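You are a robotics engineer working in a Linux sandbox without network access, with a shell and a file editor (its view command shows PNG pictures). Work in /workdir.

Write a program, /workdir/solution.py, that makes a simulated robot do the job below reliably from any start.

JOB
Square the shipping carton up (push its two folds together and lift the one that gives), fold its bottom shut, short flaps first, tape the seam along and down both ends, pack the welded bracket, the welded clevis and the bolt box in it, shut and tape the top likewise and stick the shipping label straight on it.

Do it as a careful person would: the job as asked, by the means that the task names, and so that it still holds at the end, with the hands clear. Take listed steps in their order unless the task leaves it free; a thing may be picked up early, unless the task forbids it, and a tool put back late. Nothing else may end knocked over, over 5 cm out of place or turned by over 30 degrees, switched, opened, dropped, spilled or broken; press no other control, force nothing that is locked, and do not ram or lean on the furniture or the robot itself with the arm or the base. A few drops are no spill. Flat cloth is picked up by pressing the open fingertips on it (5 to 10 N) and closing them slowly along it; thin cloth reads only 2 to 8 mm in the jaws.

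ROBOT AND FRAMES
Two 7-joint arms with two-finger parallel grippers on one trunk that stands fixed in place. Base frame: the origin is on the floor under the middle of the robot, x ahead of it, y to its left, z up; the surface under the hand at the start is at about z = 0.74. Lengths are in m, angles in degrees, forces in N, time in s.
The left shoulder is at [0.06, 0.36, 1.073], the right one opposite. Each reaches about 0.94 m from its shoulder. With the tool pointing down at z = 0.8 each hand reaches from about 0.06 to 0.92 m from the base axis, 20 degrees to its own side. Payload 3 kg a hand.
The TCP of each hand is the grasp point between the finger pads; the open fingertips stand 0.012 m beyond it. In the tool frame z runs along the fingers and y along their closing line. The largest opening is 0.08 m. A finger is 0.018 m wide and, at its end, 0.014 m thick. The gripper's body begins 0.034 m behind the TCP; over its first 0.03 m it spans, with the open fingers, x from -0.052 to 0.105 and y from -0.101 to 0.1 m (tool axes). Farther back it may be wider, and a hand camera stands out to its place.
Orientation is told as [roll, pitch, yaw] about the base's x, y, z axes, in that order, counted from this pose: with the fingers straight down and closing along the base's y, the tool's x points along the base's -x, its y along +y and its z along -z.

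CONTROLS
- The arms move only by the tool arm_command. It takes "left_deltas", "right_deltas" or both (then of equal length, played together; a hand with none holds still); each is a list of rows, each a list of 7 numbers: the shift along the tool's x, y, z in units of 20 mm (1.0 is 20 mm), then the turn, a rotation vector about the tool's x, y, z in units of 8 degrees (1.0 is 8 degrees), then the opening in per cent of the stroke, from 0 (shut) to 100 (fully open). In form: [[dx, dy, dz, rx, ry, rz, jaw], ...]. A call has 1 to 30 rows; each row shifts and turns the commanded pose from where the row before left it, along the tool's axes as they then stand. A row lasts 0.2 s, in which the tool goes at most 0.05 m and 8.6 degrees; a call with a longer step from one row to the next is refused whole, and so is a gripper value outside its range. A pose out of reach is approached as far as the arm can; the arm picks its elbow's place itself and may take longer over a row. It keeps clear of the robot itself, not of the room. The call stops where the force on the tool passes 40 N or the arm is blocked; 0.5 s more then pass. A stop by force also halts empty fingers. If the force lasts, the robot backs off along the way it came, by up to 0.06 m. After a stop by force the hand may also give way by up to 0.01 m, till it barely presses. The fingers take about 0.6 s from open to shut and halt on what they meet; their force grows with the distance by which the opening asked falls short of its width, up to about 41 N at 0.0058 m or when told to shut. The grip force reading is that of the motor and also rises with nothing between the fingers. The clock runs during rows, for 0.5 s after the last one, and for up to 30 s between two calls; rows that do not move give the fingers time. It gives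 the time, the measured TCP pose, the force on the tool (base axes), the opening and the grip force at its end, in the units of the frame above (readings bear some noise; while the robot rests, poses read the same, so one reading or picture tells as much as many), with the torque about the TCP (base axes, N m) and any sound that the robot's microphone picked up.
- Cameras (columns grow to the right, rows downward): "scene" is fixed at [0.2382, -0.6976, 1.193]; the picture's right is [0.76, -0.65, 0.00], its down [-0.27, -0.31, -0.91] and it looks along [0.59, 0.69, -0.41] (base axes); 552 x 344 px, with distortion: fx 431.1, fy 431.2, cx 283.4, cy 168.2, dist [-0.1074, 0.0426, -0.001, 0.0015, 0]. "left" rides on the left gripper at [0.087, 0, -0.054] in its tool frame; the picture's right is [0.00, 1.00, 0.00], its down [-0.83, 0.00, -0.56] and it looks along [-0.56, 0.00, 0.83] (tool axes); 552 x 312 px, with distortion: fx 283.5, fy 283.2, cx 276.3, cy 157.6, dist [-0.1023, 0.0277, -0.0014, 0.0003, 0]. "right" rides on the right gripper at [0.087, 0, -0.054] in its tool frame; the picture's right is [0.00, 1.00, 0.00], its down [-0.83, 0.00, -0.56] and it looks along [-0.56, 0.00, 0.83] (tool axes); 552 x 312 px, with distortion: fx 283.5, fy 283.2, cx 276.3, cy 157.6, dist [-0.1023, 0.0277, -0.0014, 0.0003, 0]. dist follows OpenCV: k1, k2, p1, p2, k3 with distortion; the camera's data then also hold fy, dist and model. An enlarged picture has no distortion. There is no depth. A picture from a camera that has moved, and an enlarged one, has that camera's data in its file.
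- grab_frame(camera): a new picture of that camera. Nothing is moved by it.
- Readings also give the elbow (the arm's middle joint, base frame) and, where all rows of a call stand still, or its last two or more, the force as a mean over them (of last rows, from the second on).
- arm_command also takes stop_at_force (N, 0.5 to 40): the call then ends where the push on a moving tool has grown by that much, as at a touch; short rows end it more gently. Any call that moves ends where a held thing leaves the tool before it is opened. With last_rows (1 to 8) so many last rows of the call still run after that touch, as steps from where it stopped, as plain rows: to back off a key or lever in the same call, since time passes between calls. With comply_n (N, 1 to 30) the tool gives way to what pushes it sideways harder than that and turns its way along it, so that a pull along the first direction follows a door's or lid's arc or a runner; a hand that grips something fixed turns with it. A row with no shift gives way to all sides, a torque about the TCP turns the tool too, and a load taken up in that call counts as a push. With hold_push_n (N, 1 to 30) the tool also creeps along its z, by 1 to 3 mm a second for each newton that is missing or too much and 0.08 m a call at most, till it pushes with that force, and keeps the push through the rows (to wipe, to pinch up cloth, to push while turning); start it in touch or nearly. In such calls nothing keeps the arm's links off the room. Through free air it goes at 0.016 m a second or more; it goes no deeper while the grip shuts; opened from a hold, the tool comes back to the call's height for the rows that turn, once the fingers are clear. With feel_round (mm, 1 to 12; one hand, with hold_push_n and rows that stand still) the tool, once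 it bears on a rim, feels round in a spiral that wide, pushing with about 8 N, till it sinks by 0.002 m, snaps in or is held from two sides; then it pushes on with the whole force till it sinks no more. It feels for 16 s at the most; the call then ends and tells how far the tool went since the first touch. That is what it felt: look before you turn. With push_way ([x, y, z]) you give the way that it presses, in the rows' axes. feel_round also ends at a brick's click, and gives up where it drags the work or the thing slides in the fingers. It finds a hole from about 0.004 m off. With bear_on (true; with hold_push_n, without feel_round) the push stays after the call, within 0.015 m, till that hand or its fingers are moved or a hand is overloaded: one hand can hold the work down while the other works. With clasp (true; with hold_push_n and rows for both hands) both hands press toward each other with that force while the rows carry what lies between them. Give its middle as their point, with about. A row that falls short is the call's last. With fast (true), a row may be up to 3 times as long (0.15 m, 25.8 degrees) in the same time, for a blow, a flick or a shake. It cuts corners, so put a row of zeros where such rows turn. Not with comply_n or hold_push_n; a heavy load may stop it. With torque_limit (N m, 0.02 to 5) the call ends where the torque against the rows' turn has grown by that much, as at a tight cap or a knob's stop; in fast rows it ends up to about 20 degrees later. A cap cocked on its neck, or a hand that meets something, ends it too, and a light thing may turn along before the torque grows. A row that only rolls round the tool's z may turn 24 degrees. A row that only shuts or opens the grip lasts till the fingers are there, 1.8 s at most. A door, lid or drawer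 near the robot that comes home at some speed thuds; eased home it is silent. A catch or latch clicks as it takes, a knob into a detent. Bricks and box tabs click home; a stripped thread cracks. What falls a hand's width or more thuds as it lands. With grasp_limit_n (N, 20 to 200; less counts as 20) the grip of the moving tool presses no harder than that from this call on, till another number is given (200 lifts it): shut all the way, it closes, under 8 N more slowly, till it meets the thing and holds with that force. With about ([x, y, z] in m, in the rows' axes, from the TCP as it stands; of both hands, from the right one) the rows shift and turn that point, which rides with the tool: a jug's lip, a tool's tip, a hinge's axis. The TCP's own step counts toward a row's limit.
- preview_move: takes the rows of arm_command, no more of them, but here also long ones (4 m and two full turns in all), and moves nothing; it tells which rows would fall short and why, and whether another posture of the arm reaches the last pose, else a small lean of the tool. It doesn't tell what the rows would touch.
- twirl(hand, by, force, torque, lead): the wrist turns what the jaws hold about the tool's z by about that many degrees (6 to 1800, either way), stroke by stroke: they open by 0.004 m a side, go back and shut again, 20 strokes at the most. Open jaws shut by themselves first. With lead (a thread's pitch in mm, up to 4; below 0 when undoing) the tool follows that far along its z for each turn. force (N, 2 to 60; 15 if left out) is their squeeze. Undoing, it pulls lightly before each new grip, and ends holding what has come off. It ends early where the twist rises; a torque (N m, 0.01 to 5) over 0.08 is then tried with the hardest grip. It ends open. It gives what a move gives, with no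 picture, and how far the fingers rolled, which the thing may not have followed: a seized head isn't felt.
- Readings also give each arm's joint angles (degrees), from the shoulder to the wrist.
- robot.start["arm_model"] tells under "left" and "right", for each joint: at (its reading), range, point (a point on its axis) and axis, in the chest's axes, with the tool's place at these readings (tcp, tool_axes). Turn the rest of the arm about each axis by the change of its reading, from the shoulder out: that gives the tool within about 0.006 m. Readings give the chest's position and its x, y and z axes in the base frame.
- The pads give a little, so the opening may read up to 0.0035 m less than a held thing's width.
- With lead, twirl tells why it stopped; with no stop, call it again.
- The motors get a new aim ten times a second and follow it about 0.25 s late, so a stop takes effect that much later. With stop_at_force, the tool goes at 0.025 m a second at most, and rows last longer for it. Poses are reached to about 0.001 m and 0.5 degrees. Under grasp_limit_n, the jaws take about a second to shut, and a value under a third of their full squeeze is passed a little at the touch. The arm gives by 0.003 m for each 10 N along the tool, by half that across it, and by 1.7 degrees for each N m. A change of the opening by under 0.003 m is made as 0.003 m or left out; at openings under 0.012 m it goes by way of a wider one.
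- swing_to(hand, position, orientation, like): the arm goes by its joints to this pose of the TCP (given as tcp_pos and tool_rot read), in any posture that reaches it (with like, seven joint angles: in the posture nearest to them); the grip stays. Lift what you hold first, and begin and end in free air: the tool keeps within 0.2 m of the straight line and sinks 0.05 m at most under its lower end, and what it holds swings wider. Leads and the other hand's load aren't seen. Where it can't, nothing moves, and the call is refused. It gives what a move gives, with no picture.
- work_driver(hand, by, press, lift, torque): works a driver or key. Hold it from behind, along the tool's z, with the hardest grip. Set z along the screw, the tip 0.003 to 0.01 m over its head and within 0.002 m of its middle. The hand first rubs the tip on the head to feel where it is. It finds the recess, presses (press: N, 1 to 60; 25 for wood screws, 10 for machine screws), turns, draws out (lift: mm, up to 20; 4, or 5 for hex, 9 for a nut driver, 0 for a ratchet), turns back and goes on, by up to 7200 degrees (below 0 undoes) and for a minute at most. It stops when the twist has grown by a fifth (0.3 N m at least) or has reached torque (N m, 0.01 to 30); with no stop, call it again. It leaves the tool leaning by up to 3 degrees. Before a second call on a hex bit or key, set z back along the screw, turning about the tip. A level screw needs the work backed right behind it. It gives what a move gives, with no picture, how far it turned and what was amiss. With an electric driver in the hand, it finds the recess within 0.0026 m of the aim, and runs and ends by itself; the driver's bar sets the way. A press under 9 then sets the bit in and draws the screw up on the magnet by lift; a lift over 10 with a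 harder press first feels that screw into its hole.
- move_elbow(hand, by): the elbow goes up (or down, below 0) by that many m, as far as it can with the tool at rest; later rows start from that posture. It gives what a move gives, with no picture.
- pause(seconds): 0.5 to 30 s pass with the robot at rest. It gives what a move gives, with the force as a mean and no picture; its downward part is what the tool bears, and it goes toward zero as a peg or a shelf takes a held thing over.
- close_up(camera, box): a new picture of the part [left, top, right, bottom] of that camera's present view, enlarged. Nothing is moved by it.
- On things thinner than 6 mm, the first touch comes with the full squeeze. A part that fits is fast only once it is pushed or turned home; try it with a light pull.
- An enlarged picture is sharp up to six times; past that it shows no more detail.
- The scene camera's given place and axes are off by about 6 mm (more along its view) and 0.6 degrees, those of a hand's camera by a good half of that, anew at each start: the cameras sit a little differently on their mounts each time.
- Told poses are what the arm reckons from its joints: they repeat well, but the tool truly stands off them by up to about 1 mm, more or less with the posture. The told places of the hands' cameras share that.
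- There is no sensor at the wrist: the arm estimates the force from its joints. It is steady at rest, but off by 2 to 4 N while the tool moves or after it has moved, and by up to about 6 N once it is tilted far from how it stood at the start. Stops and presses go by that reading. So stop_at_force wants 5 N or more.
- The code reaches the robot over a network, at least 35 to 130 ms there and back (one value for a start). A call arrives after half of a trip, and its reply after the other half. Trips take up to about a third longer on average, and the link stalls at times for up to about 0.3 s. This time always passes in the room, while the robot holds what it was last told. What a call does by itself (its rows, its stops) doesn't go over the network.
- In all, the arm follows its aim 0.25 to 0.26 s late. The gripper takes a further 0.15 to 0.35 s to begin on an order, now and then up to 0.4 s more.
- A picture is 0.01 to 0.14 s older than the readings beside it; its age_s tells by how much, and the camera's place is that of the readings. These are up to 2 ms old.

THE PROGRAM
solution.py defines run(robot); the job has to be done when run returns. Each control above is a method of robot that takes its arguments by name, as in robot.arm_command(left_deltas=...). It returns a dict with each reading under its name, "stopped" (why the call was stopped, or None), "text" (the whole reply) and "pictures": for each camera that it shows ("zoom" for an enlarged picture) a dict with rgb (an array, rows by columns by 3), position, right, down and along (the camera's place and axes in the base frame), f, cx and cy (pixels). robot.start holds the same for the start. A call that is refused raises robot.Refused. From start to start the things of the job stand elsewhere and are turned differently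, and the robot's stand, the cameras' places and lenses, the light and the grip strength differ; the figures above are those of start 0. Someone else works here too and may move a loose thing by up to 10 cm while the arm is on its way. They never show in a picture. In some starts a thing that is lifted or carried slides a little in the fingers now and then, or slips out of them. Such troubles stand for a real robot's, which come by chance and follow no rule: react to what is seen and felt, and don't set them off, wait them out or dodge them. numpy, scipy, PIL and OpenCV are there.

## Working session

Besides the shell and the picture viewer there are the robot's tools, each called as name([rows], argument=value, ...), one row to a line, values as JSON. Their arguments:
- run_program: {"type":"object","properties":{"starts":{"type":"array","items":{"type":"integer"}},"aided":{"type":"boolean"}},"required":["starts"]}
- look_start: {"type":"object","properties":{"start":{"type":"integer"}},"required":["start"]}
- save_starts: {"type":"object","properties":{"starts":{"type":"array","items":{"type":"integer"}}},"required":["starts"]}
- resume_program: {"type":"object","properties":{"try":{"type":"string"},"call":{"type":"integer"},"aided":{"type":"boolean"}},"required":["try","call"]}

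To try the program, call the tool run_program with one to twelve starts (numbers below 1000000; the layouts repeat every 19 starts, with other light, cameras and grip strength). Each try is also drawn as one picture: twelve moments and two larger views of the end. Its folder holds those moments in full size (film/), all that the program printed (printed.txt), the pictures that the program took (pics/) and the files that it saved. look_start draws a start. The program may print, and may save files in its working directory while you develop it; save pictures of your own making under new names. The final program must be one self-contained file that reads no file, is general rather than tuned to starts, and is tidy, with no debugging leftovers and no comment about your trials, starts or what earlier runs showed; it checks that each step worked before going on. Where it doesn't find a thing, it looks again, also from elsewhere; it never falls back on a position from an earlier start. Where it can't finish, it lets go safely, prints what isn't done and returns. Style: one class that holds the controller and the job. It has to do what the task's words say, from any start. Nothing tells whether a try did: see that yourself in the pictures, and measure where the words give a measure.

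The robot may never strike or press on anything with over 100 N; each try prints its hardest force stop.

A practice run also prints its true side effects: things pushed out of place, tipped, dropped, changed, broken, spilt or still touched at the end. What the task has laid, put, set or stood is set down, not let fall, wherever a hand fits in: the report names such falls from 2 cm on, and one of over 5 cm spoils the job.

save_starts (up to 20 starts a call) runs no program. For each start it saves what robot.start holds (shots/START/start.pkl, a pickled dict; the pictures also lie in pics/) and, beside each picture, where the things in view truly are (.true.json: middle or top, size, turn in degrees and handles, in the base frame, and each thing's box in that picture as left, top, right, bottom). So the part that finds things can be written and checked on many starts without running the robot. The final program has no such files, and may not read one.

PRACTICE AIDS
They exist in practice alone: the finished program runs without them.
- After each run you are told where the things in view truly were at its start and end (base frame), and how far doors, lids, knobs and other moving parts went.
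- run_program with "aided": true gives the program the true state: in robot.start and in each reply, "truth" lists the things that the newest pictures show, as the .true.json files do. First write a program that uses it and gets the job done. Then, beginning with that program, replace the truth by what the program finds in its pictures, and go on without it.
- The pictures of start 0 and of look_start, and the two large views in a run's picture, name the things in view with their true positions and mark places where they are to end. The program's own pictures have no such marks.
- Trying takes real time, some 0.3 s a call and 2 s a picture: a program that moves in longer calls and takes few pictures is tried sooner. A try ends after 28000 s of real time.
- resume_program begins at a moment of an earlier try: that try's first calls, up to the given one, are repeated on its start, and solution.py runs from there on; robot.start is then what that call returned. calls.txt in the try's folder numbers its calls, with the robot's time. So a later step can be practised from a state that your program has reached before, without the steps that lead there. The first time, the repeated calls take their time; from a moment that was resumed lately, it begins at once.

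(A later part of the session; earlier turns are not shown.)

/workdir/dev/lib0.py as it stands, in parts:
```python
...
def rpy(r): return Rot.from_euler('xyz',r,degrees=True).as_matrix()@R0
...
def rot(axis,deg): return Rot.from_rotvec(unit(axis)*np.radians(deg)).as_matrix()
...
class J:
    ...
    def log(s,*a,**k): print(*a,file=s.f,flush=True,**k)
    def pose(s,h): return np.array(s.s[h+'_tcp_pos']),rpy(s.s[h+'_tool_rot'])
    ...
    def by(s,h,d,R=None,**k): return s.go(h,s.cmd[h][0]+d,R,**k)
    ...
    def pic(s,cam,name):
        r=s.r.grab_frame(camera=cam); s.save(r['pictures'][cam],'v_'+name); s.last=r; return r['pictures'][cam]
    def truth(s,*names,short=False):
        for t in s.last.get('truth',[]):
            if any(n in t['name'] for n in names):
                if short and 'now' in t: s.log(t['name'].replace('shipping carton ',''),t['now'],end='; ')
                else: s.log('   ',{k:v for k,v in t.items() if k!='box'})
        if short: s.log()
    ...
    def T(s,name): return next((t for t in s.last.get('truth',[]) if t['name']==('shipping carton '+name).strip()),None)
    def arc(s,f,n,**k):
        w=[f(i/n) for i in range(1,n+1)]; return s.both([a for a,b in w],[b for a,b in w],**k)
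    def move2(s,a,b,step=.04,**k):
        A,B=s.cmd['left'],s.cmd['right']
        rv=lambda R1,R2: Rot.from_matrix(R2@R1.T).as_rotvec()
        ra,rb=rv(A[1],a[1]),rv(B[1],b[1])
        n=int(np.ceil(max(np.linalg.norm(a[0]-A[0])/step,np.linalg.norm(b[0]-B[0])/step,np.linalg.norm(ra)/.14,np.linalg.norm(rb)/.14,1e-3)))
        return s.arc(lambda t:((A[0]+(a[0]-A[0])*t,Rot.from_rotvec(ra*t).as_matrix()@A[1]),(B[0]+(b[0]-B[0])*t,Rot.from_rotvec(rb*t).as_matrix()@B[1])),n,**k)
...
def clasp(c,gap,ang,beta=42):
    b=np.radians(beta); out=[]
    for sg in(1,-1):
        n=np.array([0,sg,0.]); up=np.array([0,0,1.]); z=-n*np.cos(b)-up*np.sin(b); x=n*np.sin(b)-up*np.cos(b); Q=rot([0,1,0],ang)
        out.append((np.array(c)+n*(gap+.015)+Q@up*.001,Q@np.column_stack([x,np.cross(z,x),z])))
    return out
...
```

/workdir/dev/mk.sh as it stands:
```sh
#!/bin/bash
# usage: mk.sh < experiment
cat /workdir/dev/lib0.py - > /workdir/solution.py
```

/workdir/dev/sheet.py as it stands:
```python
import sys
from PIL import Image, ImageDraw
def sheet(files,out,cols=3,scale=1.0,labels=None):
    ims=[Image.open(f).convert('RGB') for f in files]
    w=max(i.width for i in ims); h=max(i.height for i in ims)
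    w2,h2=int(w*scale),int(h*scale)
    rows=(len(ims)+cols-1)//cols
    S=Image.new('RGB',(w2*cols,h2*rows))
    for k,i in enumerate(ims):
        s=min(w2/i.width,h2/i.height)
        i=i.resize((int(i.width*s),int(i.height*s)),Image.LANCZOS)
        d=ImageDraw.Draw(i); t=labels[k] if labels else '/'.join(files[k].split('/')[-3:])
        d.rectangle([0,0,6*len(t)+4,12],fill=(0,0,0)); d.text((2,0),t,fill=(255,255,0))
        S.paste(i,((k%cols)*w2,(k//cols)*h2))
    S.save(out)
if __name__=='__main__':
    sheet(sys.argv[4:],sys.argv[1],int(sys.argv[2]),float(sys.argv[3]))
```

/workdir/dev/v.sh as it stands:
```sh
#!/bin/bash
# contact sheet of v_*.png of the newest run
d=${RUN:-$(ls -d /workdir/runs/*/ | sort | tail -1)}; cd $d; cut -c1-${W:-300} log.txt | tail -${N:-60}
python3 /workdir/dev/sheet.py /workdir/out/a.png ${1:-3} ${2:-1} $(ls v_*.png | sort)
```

resume_program(try="runs/019_start0", call=7, aided=true)

```text
start 0: the program ran to its end; ended at 36 s after 31 calls; force stops 0; side effects: dp carton right is still touched; dp carton back is still touched; dp carton left is still touched; picture: runs/020_start0/film.png
truly, at the start (base frame, m): shipping carton middle [0.73, -0.075, 0.742], turned -90.0 degrees; welded bracket middle [0.712, 0.127, 0.759], turned -101.0 degrees; shipping carton inside top [0.685, -0.075, 0.818], turned -90.0 degrees; welded clevis middle [0.706, 0.284, 0.759], turned 32.0 degrees; bolt box middle [0.587, 0.106, 0.756], turned 147.0 degrees; shipping label middle [0.82, 0.14, 0.815], turned -90.0 degrees; shipping carton back bottom flap middle [0.641, -0.225, 0.751], turned to 0.0 degrees (shut 90.0, open 0.0); shipping carton right bottom flap middle [0.645, -0.26, 0.744], turned to -0.0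 degrees (shut 90.0, open 0.0); shipping carton back wall middle [0.73, -0.225, 0.751], turned to 178.0 degrees (shut 90.0, open 0.0); shipping carton right wall middle [0.73, -0.26, 0.744], turned to 2.0 degrees (shut 90.0, open 0.0); shipping carton front bottom flap middle [0.641, -0.075, 0.742], turned to 0.0 degrees (shut 90.0, open 0.0); shipping carton left bottom flap middle [0.645, -0.04, 0.748], turned to 0.0 degrees (shut 90.0, open 0.0); shipping carton back top flap middle [0.819, -0.225, 0.751], turned to 0.0 degrees (shut 90.0, open 0.0); shipping carton right top flap middle [0.815, -0.26, 0.744], turned to -0.0 degrees (shut 90.0, open 0.0); label feeder middle [0.846, 0.14, 0.777], turned -90.0 degrees; shipping carton left wall middle [0.73, -0.04, 0.748], turned to 2.0 degrees (shut 90.0, open 0.0)
truly, at the end (base frame, m): shipping carton middle [0.653, -0.081, 0.747], turned -90.0 degrees; welded bracket middle [0.712, 0.127, 0.759], turned -101.0 degrees; shipping carton inside top [0.609, -0.078, 0.823], turned -90.0 degrees; bolt box middle [0.587, 0.106, 0.756], turned 147.0 degrees; shipping carton left wall middle [0.653, -0.043, 0.766], turned to 13.2 degrees (shut 90.0, open 0.0); shipping carton right wall middle [0.653, -0.264, 0.772], turned to 13.2 degrees (shut 90.0, open 0.0); shipping carton left top flap middle [0.738, -0.043, 0.766], turned to 0.0 degrees (shut 90.0, open 0.0); shipping carton left bottom flap middle [0.568, -0.043, 0.766], turned to 0.0 degrees (shut 90.0, open 0.0); shipping carton back wall middle [0.653, -0.226, 0.791], turned to 166.8 degrees (shut 90.0, open 0.0); shipping carton right top flap middle [0.738, -0.264, 0.772], turned to 0.0 degrees (shut 90.0, open 0.0); shipping carton right bottom flap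 middle [0.568, -0.264, 0.772], turned to -0.0 degrees (shut 90.0, open 0.0); shipping carton front top flap middle [0.742, -0.082, 0.747], turned to 0.1 degrees (shut 90.0, open 0.0); shipping carton back top flap middle [0.742, -0.226, 0.791], turned to 0.0 degrees (shut 90.0, open 0.0); shipping carton back bottom flap middle [0.564, -0.225, 0.791], turned to 0.0 degrees (shut 90.0, open 0.0); shipping carton front bottom flap middle [0.564, -0.081, 0.747], turned to 0.1 degrees (shut 90.0, open 0.0); red tape gun middle [0.744, -0.456, 0.769], turned 10.0 degrees
truly, parts that move: shipping carton back bottom flap turns from 90 (shut) to 0 (open) degrees: 0 at the start, 0 to 0 on the way, 0 at the end; shipping carton right bottom flap turns from 90 (shut) to 0 (open) degrees: -0 at the start, -0 to -0 on the way, -0 at the end; shipping carton back wall turns from 90 (shut) to 0 (open) degrees: 178 at the start, 166.8 to 178 on the way, 166.8 at the end; shipping carton right wall turns from 90 (shut) to 0 (open) degrees: 2 at the start, 2 to 13.2 on the way, 13.2 at the end; shipping carton front bottom flap turns from 90 (shut) to 0 (open) degrees: 0 at the start, 0 to 0.1 on the way, 0.1 at the end; shipping carton left bottom flap turns from 90 (shut) to 0 (open) degrees: 0 at the start, 0 to 0 on the way, 0 at the end; shipping carton back top flap turns from 90 (shut) to 0 (open) degrees: 0 at the start, 0 to 0 on the way, 0 at the end; shipping carton right top flap turns from 90 (shut) to 0 (open) degrees: -0 at the start, -0 to -0 on the way, 0 at the end
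```

```bash
cd /workdir; W=120 dev/v.sh 3 0.6
```

```text
2 sq 2.4 FL [9.4, 0.0] FR [-7.0, 0.2] gap 388.9 z 755.5 759.8  left wall 2.0; 
3 sq 2.3 FL [9.3, 0.4] FR [-6.8, -0.3] gap 388.8 z 755.5 761.9  left wall 2.0; 
3 sq 4.3 FL [11.8, 0.5] FR [-10.8, -0.1] gap 388.6 z 755.5 762.4  left wall 2.0; 
3 sq 6.6 FL [16.7, 1.4] FR [-15.5, -0.2] gap 388.3 z 755.4 762.0  left wall 2.8; 
3 sq 8.6 FL [21.6, 4.0] FR [-18.5, 1.2] gap 388.2 z 755.3 761.8  left wall 2.7; 
3 sq 10.5 FL [25.5, 5.0] FR [-22.6, 0.4] gap 388.0 z 755.2 762.4  left wall 2.9; 
3 sq 12.5 FL [28.5, 5.9] FR [-26.3, 0.7] gap 388.1 z 755.1 761.9  left wall 2.7; 
5 sq 10.8 FL [25.8, 5.0] FR [-22.2, 1.5] gap 387.8 z 755.1 767.9  left wall 5.0; 
7 sq 7.8 FL [20.0, 4.3] FR [-17.5, 1.1] gap 387.6 z 755.0 772.7  left wall 6.9; 
10 sq 5.4 FL [15.3, 2.3] FR [-11.7, 0.8] gap 386.9 z 755.0 779.8  left wall 9.7; 
15 sq 3.7 FL [13.2, 1.8] FR [-9.2, -0.3] gap 384.9 z 755.0 792.8  left wall 13.1; 
20 sq 2.1 FL [12.3, 1.9] FR [-9.0, 0.4] gap 383.4 z 754.9 805.2  left wall 13.2; 
```

View /workdir/out/a.png

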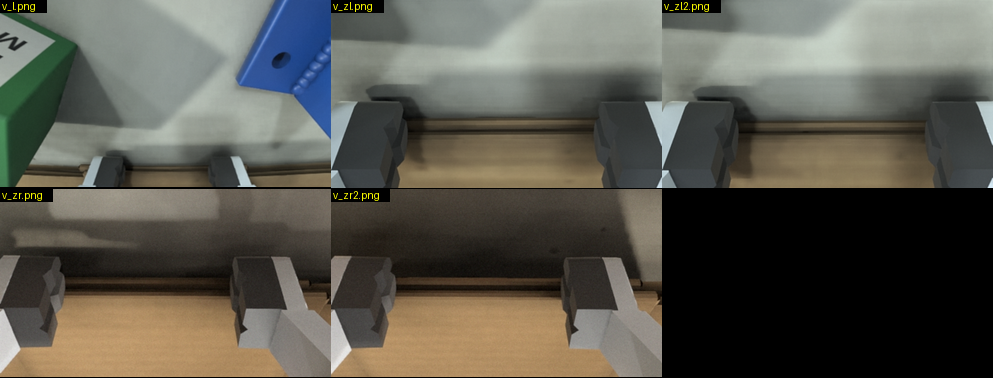

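```bash
cd /workdir
dev/mk.sh <<'E'
def run(robot):
    j=J(robot); tau=6; RL=rot([1,0,0],-tau)@rpy([0,0,-90]); RR=rot([1,0,0],tau)@rpy([0,0,90]); x=0.654
    show=j.show; j.show=lambda *a:None
    yl=-.075+0.117+.001; yr=-.075-0.2695-.001; zl=.7435+.0105; zr=.7487+.0105
    j.move2((np.array([x,yl+.006,.8]),RL),(np.array([x,yr-.006,.8]),RR)); j.move2((np.array([x,yl+.006,zl]),RL),(np.array([x,yr-.006,zr]),RR),step=.02)
    def at(th,sq):
        t=np.radians(th); d=0.15*(1-np.cos(min(t,1.05))); d2=0.15*(1-np.cos(t))-d; away=np.interp(th,[50,60,70,100],[0,.003,.03,.12]); up=np.interp(th,[65,100],[0,.1])
        return (np.array([x-.5*up,yl-sq*np.cos(min(t,1.5))-d+away,zl+up]),RL),(np.array([x,yr+d2+sq*np.cos(t),zr+.15*(np.sin(t)-np.sin(np.radians(2)))-sq*np.sin(t)]),RR)
    sq=0; th0=2
    j.move2(*at(2,0))
    for th,ft in[(2,12),(2.5,22),(5,24),(10,24),(15,22),(20,20),(27,16),(34,14),(41,12),(48,10),(55,8),(62,7),(70,7),(80,7),(90,7),(100,7),(110,6),(120,5),(130,5),(138,5),(125,5),(110,5),(95,4)]:
        F=np.array(j.s['right_force'][1:])@[-np.cos(np.radians(th0)),np.sin(np.radians(th0))]
        s1=sq+np.clip((ft-F)/2200,-.006,.008)
        j.arc(lambda t:at(th0+(th-th0)*t,sq+(s1-sq)*t),4); sq,th0=s1,th
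        L,R=j.pose('left')[0],j.pose('right')[0]
        j.log(th,'sq %.1f'%(sq*1e3),'FL',j.s['left_force'][1:],'FR',j.s['right_force'][1:],'y %.1f %.1f z %.1f'%(L[1]*1e3,R[1]*1e3,R[2]*1e3),j.s['stopped'] or '',end=' ')
        if j.s['stopped']: return
        if th in(10,20,41,62,90,120,138): j.pic('scene','b%03d'%th); j.truth('left wall','right wall',short=True)
        else: j.log()
    j.by('right',[0,-.005,.03],step=.005)
    j.pic('scene','e'); j.truth('wall',short=True); j.log(j.T(''))
E
```

```text
(no output)
```

resume_program(try="runs/019_start0", call=7, aided=true)

```text
start 0: the program ran to its end; ended at 52 s after 35 calls; force stops 0; side effects: none; picture: runs/021_start0/film.png
truly, at the start (base frame, m): shipping carton middle [0.73, -0.075, 0.742], turned -90.0 degrees; welded bracket middle [0.712, 0.127, 0.759], turned -101.0 degrees; shipping carton inside top [0.685, -0.075, 0.818], turned -90.0 degrees; welded clevis middle [0.706, 0.284, 0.759], turned 32.0 degrees; bolt box middle [0.587, 0.106, 0.756], turned 147.0 degrees; shipping label middle [0.82, 0.14, 0.815], turned -90.0 degrees; shipping carton back bottom flap middle [0.641, -0.225, 0.751], turned to 0.0 degrees (shut 90.0, open 0.0); shipping carton right bottom flap middle [0.645, -0.26, 0.744], turned to -0.0 degrees (shut 90.0, open 0.0); shipping carton back wall middle [0.73, -0.225, 0.751], turned to 178.0 degrees (shut 90.0, open 0.0); shipping carton right wall middle [0.73, -0.26, 0.744], turned to 2.0 degrees (shut 90.0, open 0.0); shipping carton front bottom flap middle [0.641, -0.075, 0.742], turned to 0.0 degrees (shut 90.0, open 0.0); shipping carton left bottom flap middle [0.645, -0.04, 0.748], turned to 0.0 degrees (shut 90.0,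 open 0.0); shipping carton back top flap middle [0.819, -0.225, 0.751], turned to 0.0 degrees (shut 90.0, open 0.0); shipping carton right top flap middle [0.815, -0.26, 0.744], turned to -0.0 degrees (shut 90.0, open 0.0); label feeder middle [0.846, 0.14, 0.777], turned -90.0 degrees; shipping carton left wall middle [0.73, -0.04, 0.748], turned to 2.0 degrees (shut 90.0, open 0.0)
truly, at the end (base frame, m): shipping carton middle [0.649, -0.083, 0.742], turned -90.0 degrees; welded bracket middle [0.712, 0.127, 0.759], turned -101.0 degrees; shipping carton inside top [0.605, -0.083, 0.818], turned -90.0 degrees; welded clevis middle [0.706, 0.284, 0.759], turned 32.0 degrees; bolt box middle [0.587, 0.106, 0.756], turned 147.0 degrees; shipping label middle [0.82, 0.14, 0.815], turned -90.0 degrees; shipping carton back wall middle [0.649, -0.226, 0.791], turned to 162.5 degrees (shut 90.0, open 0.0); shipping carton right wall middle [0.649, -0.266, 0.764], turned to 17.5 degrees (shut 90.0, open 0.0); shipping carton left wall middle [0.649, -0.044, 0.768], turned to 17.5 degrees (shut 90.0, open 0.0); shipping carton left bottom flap middle [0.564, -0.044, 0.768], turned to 0.0 degrees (shut 90.0, open 0.0); shipping carton back top flap middle [0.738, -0.226, 0.791], turned to 0.0 degrees (shut 90.0, open 0.0); shipping carton back bottom flap middle [0.56, -0.226, 0.791], turned to 0.0 degrees (shut 90.0, open 0.0); shipping carton right top flap middle [0.734, -0.265, 0.764], turned to -0.0 degrees (shut 90.0, open 0.0); shipping carton right bottom flap middle [0.564, -0.265, 0.764], turned to -0.0 degrees (shut 90.0, open 0.0); shipping carton left top flap middle [0.734, -0.044, 0.768], turned to 0.0 degrees (shut 90.0, open 0.0); shipping carton front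 bottom flap middle [0.56, -0.083, 0.742], turned to 0.1 degrees (shut 90.0, open 0.0)
truly, parts that move: shipping carton back bottom flap turns from 90 (shut) to 0 (open) degrees: 0 at the start, 0 to 0 on the way, 0 at the end; shipping carton right bottom flap turns from 90 (shut) to 0 (open) degrees: -0 at the start, -0 to -0 on the way, -0 at the end; shipping carton back wall turns from 90 (shut) to 0 (open) degrees: 178 at the start, 119.6 to 178 on the way, 162.5 at the end; shipping carton right wall turns from 90 (shut) to 0 (open) degrees: 2 at the start, 2 to 60.4 on the way, 17.5 at the end; shipping carton front bottom flap turns from 90 (shut) to 0 (open) degrees: 0 at the start, 0 to 0.1 on the way, 0.1 at the end; shipping carton left bottom flap turns from 90 (shut) to 0 (open) degrees: 0 at the start, 0 to 0 on the way, 0 at the end; shipping carton back top flap turns from 90 (shut) to 0 (open) degrees: 0 at the start, 0 to 0 on the way, 0 at the end; shipping carton right top flap turns from 90 (shut) to 0 (open) degrees: -0 at the start, -0 to -0 on the way, -0 at the end
```

```bash
cd /workdir; W=120 dev/v.sh 4 0.6
```

```text
2 sq 4.2 FL [10.6, -0.3] FR [-9.3, 0.1] y 42.6 -346.4 z 759.4  
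2.5 sq 10.0 FL [21.3, 1.4] FR [-20.0, 1.5] y 42.4 -345.9 z 760.9  
5 sq 11.8 FL [24.3, 2.7] FR [-23.3, 0.7] y 42.4 -345.4 z 767.8  
10 sq 12.1 FL [26.7, 2.4] FR [-23.5, 2.0] y 41.0 -345.2 z 779.6  left wall 9.7; right wall 9.6; 
15 sq 11.4 FL [24.9, 1.7] FR [-22.0, 4.2] y 38.3 -345.6 z 792.1  
20 sq 10.4 FL [24.3, 2.7] FR [-19.7, 4.7] y 34.9 -345.3 z 804.9  left wall 19.7; right wall 19.6; 
27 sq 8.5 FL [20.4, 1.7] FR [-15.4, 4.8] y 27.9 -345.6 z 822.1  
34 sq 7.6 FL [18.3, 1.3] FR [-14.0, 5.9] y 18.6 -345.9 z 837.5  
41 sq 6.3 FL [14.6, -0.2] FR [-9.8, 6.1] y 7.8 -345.8 z 852.9  left wall 41.1; right wall 41.1; 
48 sq 5.7 FL [12.8, -0.1] FR [-9.7, 7.6] y -5.2 -346.0 z 865.9  
55 sq 3.8 FL [9.9, -0.9] FR [-6.1, 6.0] y -18.4 -346.2 z 876.9  
62 sq 3.2 FL [5.2, 1.1] FR [-5.1, 0.2] y -25.1 -342.1 z 884.6  left wall 60.4; right wall 60.4; 
70 sq 5.2 FL [1.9, -0.2] FR [-1.8, -0.5] y -4.3 -320.5 z 890.6  
80 sq 8.3 FL [2.1, 0.1] FR [-0.1, 0.7] y 25.6 -295.6 z 893.9  
90 sq 11.2 FL [1.6, -0.7] FR [-1.5, -0.6] y 56.5 -271.0 z 893.0  left wall 17.5; right wall 17.5; 
100 sq 14.6 FL [1.7, 0.4] FR [0.0, 1.2] y 86.8 -247.6 z 887.6  
110 sq 16.8 FL [1.7, 0.6] FR [-0.4, 0.6] y 86.7 -224.8 z 879.0  
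120 sq 18.9 FL [1.7, 0.5] FR [0.3, 0.5] y 86.7 -204.9 z 867.2  right wall 17.5; left wall 17.5; 
130 sq 20.9 FL [1.6, 0.4] FR [0.1, 0.7] y 86.7 -187.8 z 853.0  
138 sq 22.9 FL [1.6, 0.3] FR [-0.1, 0.3] y 86.8 -176.2 z 839.2  right wall 17.5; left wall 17.5; 
125 sq 25.1 FL [1.7, 0.4] FR [0.2, 0.7] y 86.7 -198.9 z 856.3  
110 sq 27.1 FL [1.8, 0.4] FR [0.5, -0.8] y 86.8 -228.2 z 870.0  
95 sq 29.1 FL [1.4, -0.1] FR [-0.6, -0.6] y 71.4 -260.4 z 874.3  
back wall 162.5; right wall 17.5; left wall 17.5; 
{'name': 'shipping carton', 'centre': [0.649, -0.083, 0.742], 'size': [0.22, 0.101, 0.004], 'yaw': -90.0, 'tilt': 0, 'fo
```

View /workdir/out/a.png

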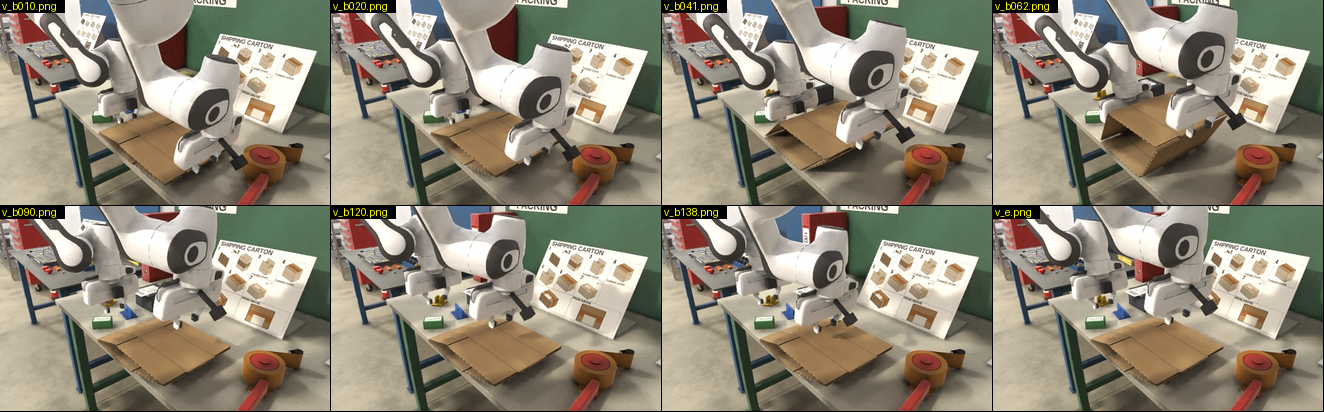

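```bash
cd /workdir
sed -n 8,24p runs/021_start0/calls.txt | tr '\n' ';'
dev/mk.sh <<'E'
def run(robot):
    j=J(robot); tau=6; RL=rot([1,0,0],-tau)@rpy([0,0,-90]); RR=rot([1,0,0],tau)@rpy([0,0,90]); x=0.654
    show=j.show; j.show=lambda *a:None
    yl=-.075+0.117+.001; yr=-.075-0.2695-.001; zl=.7435+.0105; zr=.7487+.0105
    j.move2((np.array([x,yl+.006,.8]),RL),(np.array([x,yr-.006,.8]),RR)); j.move2((np.array([x,yl+.006,zl]),RL),(np.array([x,yr-.006,zr]),RR),step=.02)
    def at(th,sq):
        t=np.radians(th); d=0.15*(1-np.cos(min(t,1.05))); d2=0.15*(1-np.cos(t))-d
        away=max(0,.041-.058/np.tan(t))+np.interp(th,[95,120],[0,.12]); up=np.interp(th,[100,120],[0,.1])
        return (np.array([x-.5*up,yl-sq*np.cos(min(t,1.5))-d+away,zl+up]),RL),(np.array([x,yr+d2+sq*np.cos(t),zr+.15*(np.sin(t)-np.sin(np.radians(2)))-sq*np.sin(t)]),RR)
    sq=0; th0=2
    j.move2(*at(2,0))
    for th,ft in[(2,12),(2.5,22),(5,24),(10,24),(15,22),(20,20),(27,16),(34,14),(41,13),(48,13),(55,13),(61,13),(67,13),(73,13),(80,13),(87,13),(95,13),(103,12),(111,10),(120,8),(130,6),(138,5),(125,5),(110,5),(95,4)]:
        F=np.array(j.s['right_force'][1:])@[-np.cos(np.radians(th0)),np.sin(np.radians(th0))]
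        s1=sq+np.clip((ft-F)/2200,-.006,.008)
        j.arc(lambda t:at(th0+(th-th0)*t,sq+(s1-sq)*t),4); sq,th0=s1,th
        L,R=j.pose('left')[0],j.pose('right')[0]
        if th<48: continue
        j.log(th,'sq %.1f'%(sq*1e3),'FL',j.s['left_force'][1:],'FR',j.s['right_force'][1:],'y %.1f %.1f z %.1f'%(L[1]*1e3,R[1]*1e3,R[2]*1e3),j.s['stopped'] or '',end=' ')
        if j.s['stopped']: return
        if th in(61,73,87,103,120,138): j.pic('scene','b%03d'%th); j.truth('left wall','right wall',short=True)
        else: j.log()
    j.by('right',[0,-.005,.03],step=.005)
    j.pic('scene','e'); j.truth('wall',short=True); j.log(j.T(''))
E
```

```text
8 14.3 s arm_command;9 16.2 s arm_command;10 17.0 s arm_command;11 18.4 s arm_command;12 19.7 s arm_command;13 21.1 s arm_command;14 22.4 s arm_command;15 22.5 s grab_frame;16 24.1 s arm_command;17 25.4 s arm_command;18 25.5 s grab_frame;19 27.0 s arm_command;20 28.4 s arm_command;21 29.8 s arm_command;22 29.8 s grab_frame;23 31.4 s arm_command;24 32.8 s arm_command;
```

resume_program(try="runs/019_start0", call=7, aided=true)

```text
start 0: the program ran to its end; ended at 54 s after 36 calls; force stops 0; side effects: none; picture: runs/022_start0/film.png
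truly, at the start (base frame, m): shipping carton middle [0.73, -0.075, 0.742], turned -90.0 degrees; welded bracket middle [0.712, 0.127, 0.759], turned -101.0 degrees; shipping carton inside top [0.685, -0.075, 0.818], turned -90.0 degrees; welded clevis middle [0.706, 0.284, 0.759], turned 32.0 degrees; bolt box middle [0.587, 0.106, 0.756], turned 147.0 degrees; shipping label middle [0.82, 0.14, 0.815], turned -90.0 degrees; shipping carton back bottom flap middle [0.641, -0.225, 0.751], turned to 0.0 degrees (shut 90.0, open 0.0); shipping carton right bottom flap middle [0.645, -0.26, 0.744], turned to -0.0 degrees (shut 90.0, open 0.0); shipping carton back wall middle [0.73, -0.225, 0.751], turned to 178.0 degrees (shut 90.0, open 0.0); shipping carton right wall middle [0.73, -0.26, 0.744], turned to 2.0 degrees (shut 90.0, open 0.0); shipping carton front bottom flap middle [0.641, -0.075, 0.742], turned to 0.0 degrees (shut 90.0, open 0.0); shipping carton left bottom flap middle [0.645, -0.04, 0.748], turned to 0.0 degrees (shut 90.0, open 0.0); shipping carton back top flap middle [0.819, -0.225, 0.751], turned to 0.0 degrees (shut 90.0, open 0.0); shipping carton right top flap middle [0.815, -0.26, 0.744], turned to -0.0 degrees (shut 90.0, open 0.0); label feeder middle [0.846, 0.14, 0.777], turned -90.0 degrees; shipping carton left wall middle [0.73, -0.04, 0.748], turned to 2.0 degrees (shut 90.0, open 0.0)
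truly, at the end (base frame, m): shipping carton middle [0.654, -0.16, 0.742], turned -90.0 degrees; welded bracket middle [0.712, 0.127, 0.759], turned -101.0 degrees; welded clevis middle [0.706, 0.284, 0.759], turned 32.0 degrees; bolt box middle [0.58, 0.118, 0.756], turned 147.0 degrees; shipping label middle [0.82, 0.14, 0.815], turned -90.0 degrees; shipping carton back wall middle [0.654, -0.178, 0.894], turned to 97.0 degrees (shut 90.0, open 0.0); shipping carton left wall middle [0.654, -0.057, 0.818], turned to 83.0 degrees (shut 90.0, open 0.0); shipping carton right wall middle [0.654, -0.281, 0.818], turned to 83.0 degrees (shut 90.0, open 0.0); shipping carton left top flap middle [0.739, -0.057, 0.818], turned to 0.0 degrees (shut 90.0, open 0.0); shipping carton left bottom flap middle [0.569, -0.057, 0.818], turned to 0.0 degrees (shut 90.0, open 0.0); shipping carton back top flap middle [0.743, -0.178, 0.894], turned to 0.0 degrees (shut 90.0, open 0.0); shipping carton back bottom flap middle [0.565, -0.178, 0.894], turned to 0.0 degrees (shut 90.0, open 0.0); shipping carton right top flap middle [0.739, -0.281, 0.818], turned to 0.0 degrees (shut 90.0, open 0.0); shipping carton right bottom flap middle [0.569, -0.281, 0.818], turned to -0.0 degrees (shut 90.0, open 0.0); shipping carton front top flap middle [0.743, -0.16, 0.742], turned to 0.1 degrees (shut 90.0, open 0.0); shipping carton front bottom flap middle [0.565, -0.16, 0.742], turned to 0.1 degrees (shut 90.0, open 0.0)
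truly, parts that move: shipping carton back bottom flap turns from 90 (shut) to 0 (open) degrees: 0 at the start, 0 to 0 on the way, 0 at the end; shipping carton right bottom flap turns from 90 (shut) to 0 (open) degrees: -0 at the start, -0 to -0 on the way, -0 at the end; shipping carton back wall turns from 90 (shut) to 0 (open) degrees: 178 at the start, 45 to 178 on the way, 97 at the end; shipping carton right wall turns from 90 (shut) to 0 (open) degrees: 2 at the start, 2 to 135 on the way, 83 at the end; shipping carton front bottom flap turns from 90 (shut) to 0 (open) degrees: 0 at the start, 0 to 0.1 on the way, 0.1 at the end; shipping carton left bottom flap turns from 90 (shut) to 0 (open) degrees: 0 at the start, 0 to 0 on the way, 0 at the end; shipping carton back top flap turns from 90 (shut) to 0 (open) degrees: 0 at the start, 0 to 0 on the way, 0 at the end; shipping carton right top flap turns from 90 (shut) to 0 (open) degrees: -0 at the start, -0 to -0 on the way, 0 at the end
```

```bash
cd /workdir; W=120 dev/v.sh 4 0.6
```

```text
48 sq 6.7 FL [15.5, -0.3] FR [-10.4, 8.5] y -4.5 -346.0 z 865.3  
55 sq 6.6 FL [13.7, -1.4] FR [-9.2, 7.6] y -18.5 -346.2 z 876.6  
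61 sq 7.3 FL [10.9, -1.7] FR [-7.5, 3.9] y -23.5 -344.3 z 881.8  left wall 58.2; right wall 58.2; 
67 sq 10.0 FL [6.5, 3.9] FR [-11.1, 9.4] y -18.4 -331.1 z 888.6  
73 sq 10.0 FL [5.3, 6.6] FR [-9.7, 11.6] y -11.7 -317.4 z 894.6  left wall 69.4; right wall 69.4; 
80 sq 9.6 FL [6.3, 5.6] FR [-8.6, 14.2] y -1.9 -299.0 z 899.8  
87 sq 8.4 FL [5.9, 5.3] FR [-6.9, 14.6] y 6.2 -281.5 z 903.3  left wall 83.5; right wall 83.5; 
95 sq 7.6 FL [6.4, 3.7] FR [-4.0, 15.6] y 15.6 -260.7 z 904.3  
103 sq 6.1 FL [1.4, 0.1] FR [-0.7, 14.3] y 60.1 -237.8 z 902.8  right wall 100.3; left wall 100.3; 
111 sq 4.4 FL [2.1, -0.1] FR [2.1, 14.0] y 107.4 -217.4 z 897.7  
120 sq 1.7 FL [0.9, -0.3] FR [0.1, 4.5] y 161.9 -196.3 z 886.6  right wall 120.0; left wall 120.0; 
130 sq 2.7 FL [1.7, -0.2] FR [0.1, 2.6] y 177.2 -175.4 z 868.8  
138 sq 4.0 FL [1.2, -0.3] FR [-8.0, 21.2] y 192.7 -166.3 z 862.7  right wall 135.0; left wall 135.0; 
125 sq 2.5 FL [2.7, 0.1] FR [0.3, 0.1] y 169.3 -187.3 z 875.0  
110 sq 4.7 FL [1.2, -0.9] FR [2.2, 5.5] y 101.6 -221.7 z 894.0  
95 sq 3.8 FL [1.7, -0.3] FR [0.6, 6.8] y 12.8 -259.3 z 903.3  
back wall 97.0; left wall 83.0; right wall 83.0; 
{'name': 'shipping carton', 'centre': [0.654, -0.16, 0.742], 'size': [0.22, 0.101, 0.004], 'yaw': -90.0, 'tilt': 0, 'foo
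```

View /workdir/out/a.png

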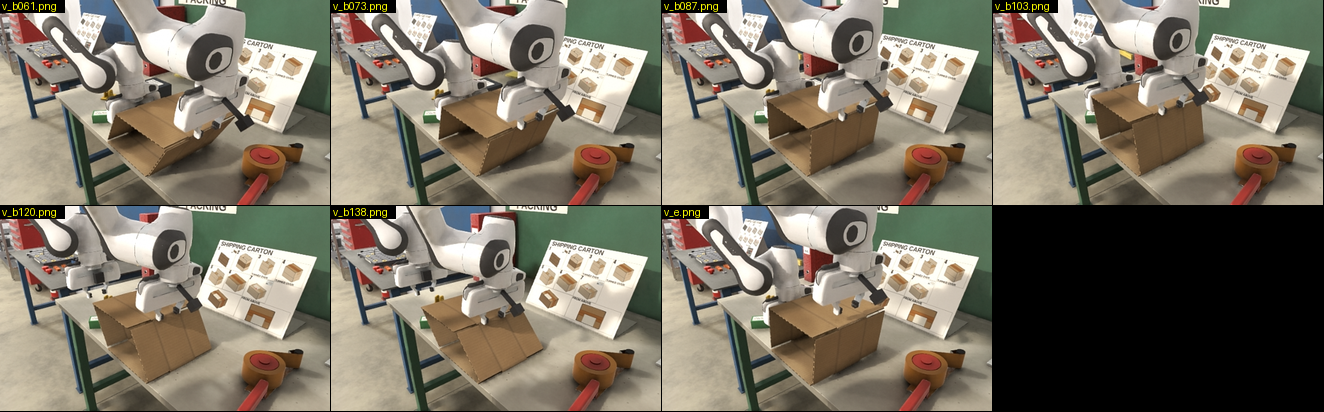

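```bash
cd /workdir
tail -1 runs/022_start0/calls.txt
dev/mk.sh <<'E'
def run(robot):
    j=J(robot); show=j.show; j.show=lambda *a:None
    j.by('left',[0,.01,.08]); j.by('right',[0,-.08,0.02])
    c=np.array([.654,-.169,.74+.085]); 
    a,b=clasp(c+[0,0,.06],.114+.03,-45); j.jaw={'left':70,'right':70}; j.move2(a,b)
    j.move2(*clasp(c,.114+.015,-45)); j.show=show
    j.move2(*clasp(c,.114-.001,-45),step=.003,tag='touch')
    j.move2(*clasp(c,.114-.006,-45),step=.003,tag='sq'); j.pic('scene','a'); j.truth('wall',short=True)
    j.move2(*clasp(c+[0,0,.09],.114-.006,-45),step=.02,tag='lift'); j.pic('scene','b'); j.truth('wall',short=True)
    j.arc(lambda t:clasp(c+[0,0,.09],.114-.006,-45+90*t),15,tag='turn'); j.pic('scene','c'); j.truth('wall',short=True); j.log(j.T(''))
    c2=np.array([.654+.008,-.169,.74+.1255])
    j.move2(*clasp(c2,.114-.006,45),step=.01,tag='down'); j.pic('scene','d'); j.truth('wall',short=True); j.log(j.T(''))
    j.show=lambda *a:None
    j.move2(*clasp(c2,.114+.02,45),step=.005); j.move2(*clasp(c2+[0,0,.15],.114+.04,0))
    j.pic('scene','e'); j.truth('carton',short=True); j.log(j.T(''))
E
```

```text
43 53.6 s grab_frame
```

resume_program(try="runs/022_start0", call=43, aided=true)

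```text
start 0: the program ran to its end; ended at 74 s after 16 calls; force stops 0; side effects: none; picture: runs/023_start0/film.png
truly, at the start (base frame, m): shipping carton middle [0.73, -0.075, 0.742], turned -90.0 degrees; welded bracket middle [0.712, 0.127, 0.759], turned -101.0 degrees; shipping carton inside top [0.685, -0.075, 0.818], turned -90.0 degrees; welded clevis middle [0.706, 0.284, 0.759], turned 32.0 degrees; bolt box middle [0.587, 0.106, 0.756], turned 147.0 degrees; shipping label middle [0.82, 0.14, 0.815], turned -90.0 degrees; shipping carton back bottom flap middle [0.641, -0.225, 0.751], turned to 0.0 degrees (shut 90.0, open 0.0); shipping carton right bottom flap middle [0.645, -0.26, 0.744], turned to -0.0 degrees (shut 90.0, open 0.0); shipping carton back wall middle [0.73, -0.225, 0.751], turned to 178.0 degrees (shut 90.0, open 0.0); shipping carton right wall middle [0.73, -0.26, 0.744], turned to 2.0 degrees (shut 90.0, open 0.0); shipping carton front bottom flap middle [0.641, -0.075, 0.742], turned to 0.0 degrees (shut 90.0, open 0.0); shipping carton left bottom flap middle [0.645, -0.04, 0.748], turned to 0.0 degrees (shut 90.0, open 0.0); shipping carton back top flap middle [0.819, -0.225, 0.751], turned to 0.0 degrees (shut 90.0, open 0.0); shipping carton right top flap middle [0.815, -0.26, 0.744], turned to -0.0 degrees (shut 90.0, open 0.0); label feeder middle [0.846, 0.14, 0.777], turned -90.0 degrees; shipping carton left wall middle [0.73, -0.04, 0.748], turned to 2.0 degrees (shut 90.0, open 0.0)
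truly, at the end (base frame, m): shipping carton middle [0.578, -0.169, 0.866], turned -90.0 degrees; welded bracket middle [0.712, 0.127, 0.759], turned -101.0 degrees; welded clevis middle [0.706, 0.284, 0.759], turned 32.0 degrees; bolt box middle [0.58, 0.118, 0.756], turned 147.0 degrees; shipping label middle [0.82, 0.14, 0.815], turned -90.0 degrees; shipping carton left bottom flap middle [0.654, -0.057, 0.951], turned to 0.0 degrees (shut 90.0, open 0.0); shipping carton right bottom flap middle [0.655, -0.281, 0.951], turned to -0.0 degrees (shut 90.0, open 0.0); shipping carton right wall middle [0.655, -0.281, 0.866], turned to 90.1 degrees (shut 90.0, open 0.0); shipping carton left wall middle [0.654, -0.057, 0.866], turned to 90.1 degrees (shut 90.0, open 0.0); shipping carton back bottom flap middle [0.731, -0.169, 0.955], turned to 0.0 degrees (shut 90.0, open 0.0); shipping carton front bottom flap middle [0.578, -0.169, 0.955], turned to 0.1 degrees (shut 90.0, open 0.0); shipping carton back wall middle [0.731, -0.169, 0.866], turned to 89.9 degrees (shut 90.0, open 0.0); shipping carton right top flap middle [0.655, -0.281, 0.782], turned to 0.0 degrees (shut 90.0, open 0.0); shipping carton left top flap middle [0.654, -0.057, 0.782], turned to 0.0 degrees (shut 90.0, open 0.0); red tape gun middle [0.744, -0.456, 0.769], turned 10.0 degrees; shipping carton back top flap middle [0.73, -0.169, 0.778], turned to 1.8 degrees (shut 90.0, open 0.0)
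truly, parts that move: shipping carton back bottom flap turns from 90 (shut) to 0 (open) degrees: 0 at the start, 0 to 0 on the way, 0 at the end; shipping carton right bottom flap turns from 90 (shut) to 0 (open) degrees: -0 at the start, -0 to -0 on the way, -0 at the end; shipping carton back wall turns from 90 (shut) to 0 (open) degrees: 178 at the start, 45 to 178 on the way, 89.9 at the end; shipping carton right wall turns from 90 (shut) to 0 (open) degrees: 2 at the start, 2 to 135 on the way, 90.1 at the end; shipping carton front bottom flap turns from 90 (shut) to 0 (open) degrees: 0 at the start, 0 to 0.1 on the way, 0.1 at the end; shipping carton left bottom flap turns from 90 (shut) to 0 (open) degrees: 0 at the start, 0 to 0 on the way, 0 at the end; shipping carton back top flap turns from 90 (shut) to 0 (open) degrees: 0 at the start, 0 to 2.7 on the way, 1.8 at the end; shipping carton right top flap turns from 90 (shut) to 0 (open) degrees: -0 at the start, -0 to -0 on the way, 0 at the end
```

```bash
cd /workdir; W=170 dev/v.sh 3 0.7
```

```text
touch t=61.0 l p=653.6 -40.9 826.2 e=0.3 0.1 0.5 r=56 -32 -128 er=0.4 0.2 0.0 F=-4.7 3.7 2.9 T=-0.04 -0.11 0.04 w=56.1 g=0.2 q=-14 69 48 110 -19 -27 -99
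touch t=61.0 r p=653.7 -297.7 825.9 e=0.4 -0.7 0.2 r=-56 -32 128 er=0.2 0.1 -0.1 F=-0.8 -4.1 1.8 T=0.18 0.06 -0.01 w=56.4 g=0.3 q=-65 64 66 125 55 8 -191
sq t=62.0 l p=654.8 -41.6 825.8 e=1.5 4.4 0.1 r=56 -31 -128 er=0.5 0.2 0.3 F=-4.4 11.5 2.9 T=-0.05 -0.10 -0.08 w=56.1 g=0.3 q=-13 69 48 110 -18 -27 -99
sq t=62.0 r p=653.6 -297.3 825.9 e=0.3 -5.3 0.2 r=-56 -32 128 er=-0.1 0.1 -0.3 F=-0.7 -12.4 1.7 T=0.16 0.04 -0.01 w=56.4 g=0.1 q=-65 64 66 125 55 7 -191
left wall 89.7; back wall 90.3; 
lift t=63.9 l p=654.8 -41.7 914.6 e=1.5 4.3 -1.1 r=56 -31 -128 er=0.6 0.2 0.3 F=-5.2 12.9 0.9 T=0.08 -0.13 0.03 w=56.1 g=0.1 q=-16 56 52 116 -13 -24 -95
lift t=63.9 r p=653.4 -297.5 914.3 e=0.1 -5.5 -1.4 r=-56 -32 128 er=-0.2 0.2 -0.5 F=-1.1 -13.0 0.7 T=0.09 0.18 0.02 w=56.4 g=0.2 q=-70 50 73 130 58 12 -182
right wall 89.8; left wall 89.9; back wall 90.2; 
turn t=67.7 l p=657.2 -41.4 915.9 e=2.5 4.6 0.2 r=-56 -32 -52 er=0.2 -0.2 0.1 F=-5.3 12.8 1.7 T=-0.02 -0.13 0.33 w=56.1 g=0.1 q=-14 67 56 76 12 66 -53
turn t=67.7 r p=654.8 -297.5 915.5 e=0.1 -5.5 -0.2 r=56 -32 52 er=-0.1 -0.1 0.1 F=-0.1 -12.8 0.8 T=0.30 0.04 0.01 w=56.4 g=0.0 q=-34 50 34 84 22 91 -78
right wall 90.0; left wall 90.1; back wall 90.0; 
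{'name': 'shipping carton', 'centre': [0.571, -0.169, 0.917], 'size': [0.22, 0.101, 0.004], 'yaw': -91.0, 'tilt': 92, 'foot_top_z': [0.865, 0.969]}
down t=69.7 l p=664.6 -41.4 866.1 e=1.9 4.6 -0.1 r=-56 -32 -52 er=0.3 -0.3 0.2 F=-6.1 13.3 2.1 T=0.08 -0.35 0.42 w=56.1 g=0.2 q=-12 72 53 72 10 66 -55
down t=69.7 r p=663.6 -297.4 867.6 e=0.9 -5.4 1.4 r=56 -32 52 er=0.2 -0.3 0.1 F=-0.5 -11.8 3.7 T=0.26 0.01 0.11 w=56.7 g=1.0 q=-31 56 32 81 21 89 -79
right wall 90.7; left wall 90.8; back wall 89.3; 
{'name': 'shipping carton', 'centre': [0.579, -0.17, 0.867], 'size': [0.22, 0.101, 0.004], 'yaw': -90.0, 'tilt': 90, 'foot_top_z': [0.816, 0.918]}
    {'name': 'shipping carton', 'centre': [0.578, -0.169, 0.866], 'size': [0.22, 0.101, 0.004], 'yaw': -90.0, 'tilt': 90, 'foot_top_z': [0.816, 0.917]}
right bottom flap -0.0; left bottom flap 0.0; right wall 90.1; left wall 90.1; back bottom flap 0.0; front bottom flap 0.1; back wall 89.9; right top flap 0.0; left top f
{'name': 'shipping carton', 'centre': [0.578, -0.169, 0.866], 'size': [0.22, 0.101, 0.004], 'yaw': -90.0, 'tilt': 90, 'foot_top_z': [0.816, 0.917]}
```

View /workdir/out/a.png

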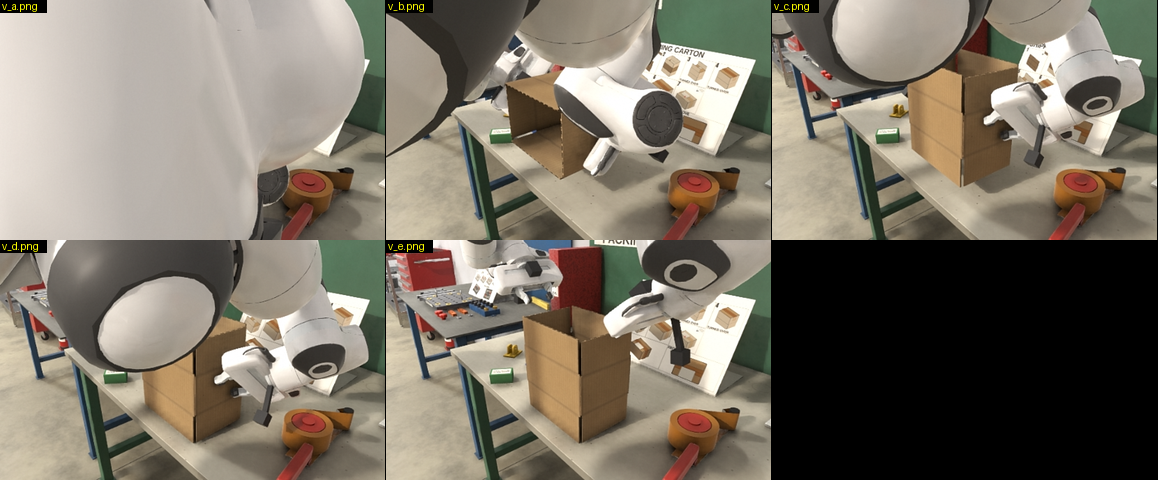

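```bash
cd /workdir
tail -1 runs/023_start0/calls.txt
cat >> dev/lib0.py <<'E'
def shortflap(c,zh,s,h,g=25):
    out=[]
    for sg,yaw in((1,-g),(-1,180-g)):
        R=rpy([0,0,yaw]); inw=np.array([0,-sg,0.]); f=R[:,1]*np.sign(R[:,1]@inw)*.047; w=np.array([np.sign(R[0,0]),0,0])
        tip=np.array([c[0],c[1],zh+h])-inw*(.110-s); p=tip+[0,0,.012]-inw*(f@inw)-.004*w
        out.append((p,R))
    return out
E
dev/mk.sh <<'E'
def run(robot):
    j=J(robot); show=j.show; j.show=lambda *a:None
    c=[.6545,-.169]; zh=.913; j.jaw={'left':100,'right':100}
    j.move2(*shortflap(c,zh,-.03,.11)); j.move2(*shortflap(c,zh,-.02,.05))
    def at(th):
        t=np.radians(th)
        if th<=90: return shortflap(c,zh,.055*np.sin(t)-.0135*np.cos(t)-.01*np.sin(t)**2,.05*np.cos(t)+.0035*np.sin(t))
        return shortflap(c,zh,.045,.035/np.tan(t)+.0035/np.sin(t))
    th0=0
    def F(tag): j.log(tag,j.s['left_force'],j.s['right_force'],j.s['stopped'] or '',end=' ')
    for th in(30,60,90):
        j.arc(lambda t:at(th0+(th-th0)*t),6); th0=th; F(th); j.pic('scene','a%03d'%th); j.truth('bottom flap',short=True)
    for th in(90,115,130,138):
        j.move2(*at(th),step=.006); F(th); j.pic('scene','b%03d'%th); j.truth('flap',short=True)
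        if j.s['stopped']: break
        j.move2(*shortflap(c,zh,.045,.075),step=.015); F('up'); j.pic('scene','c%03d'%th); j.truth('flap',short=True)
    j.log(j.T(''))
E
```

```text
59 74.3 s grab_frame
```

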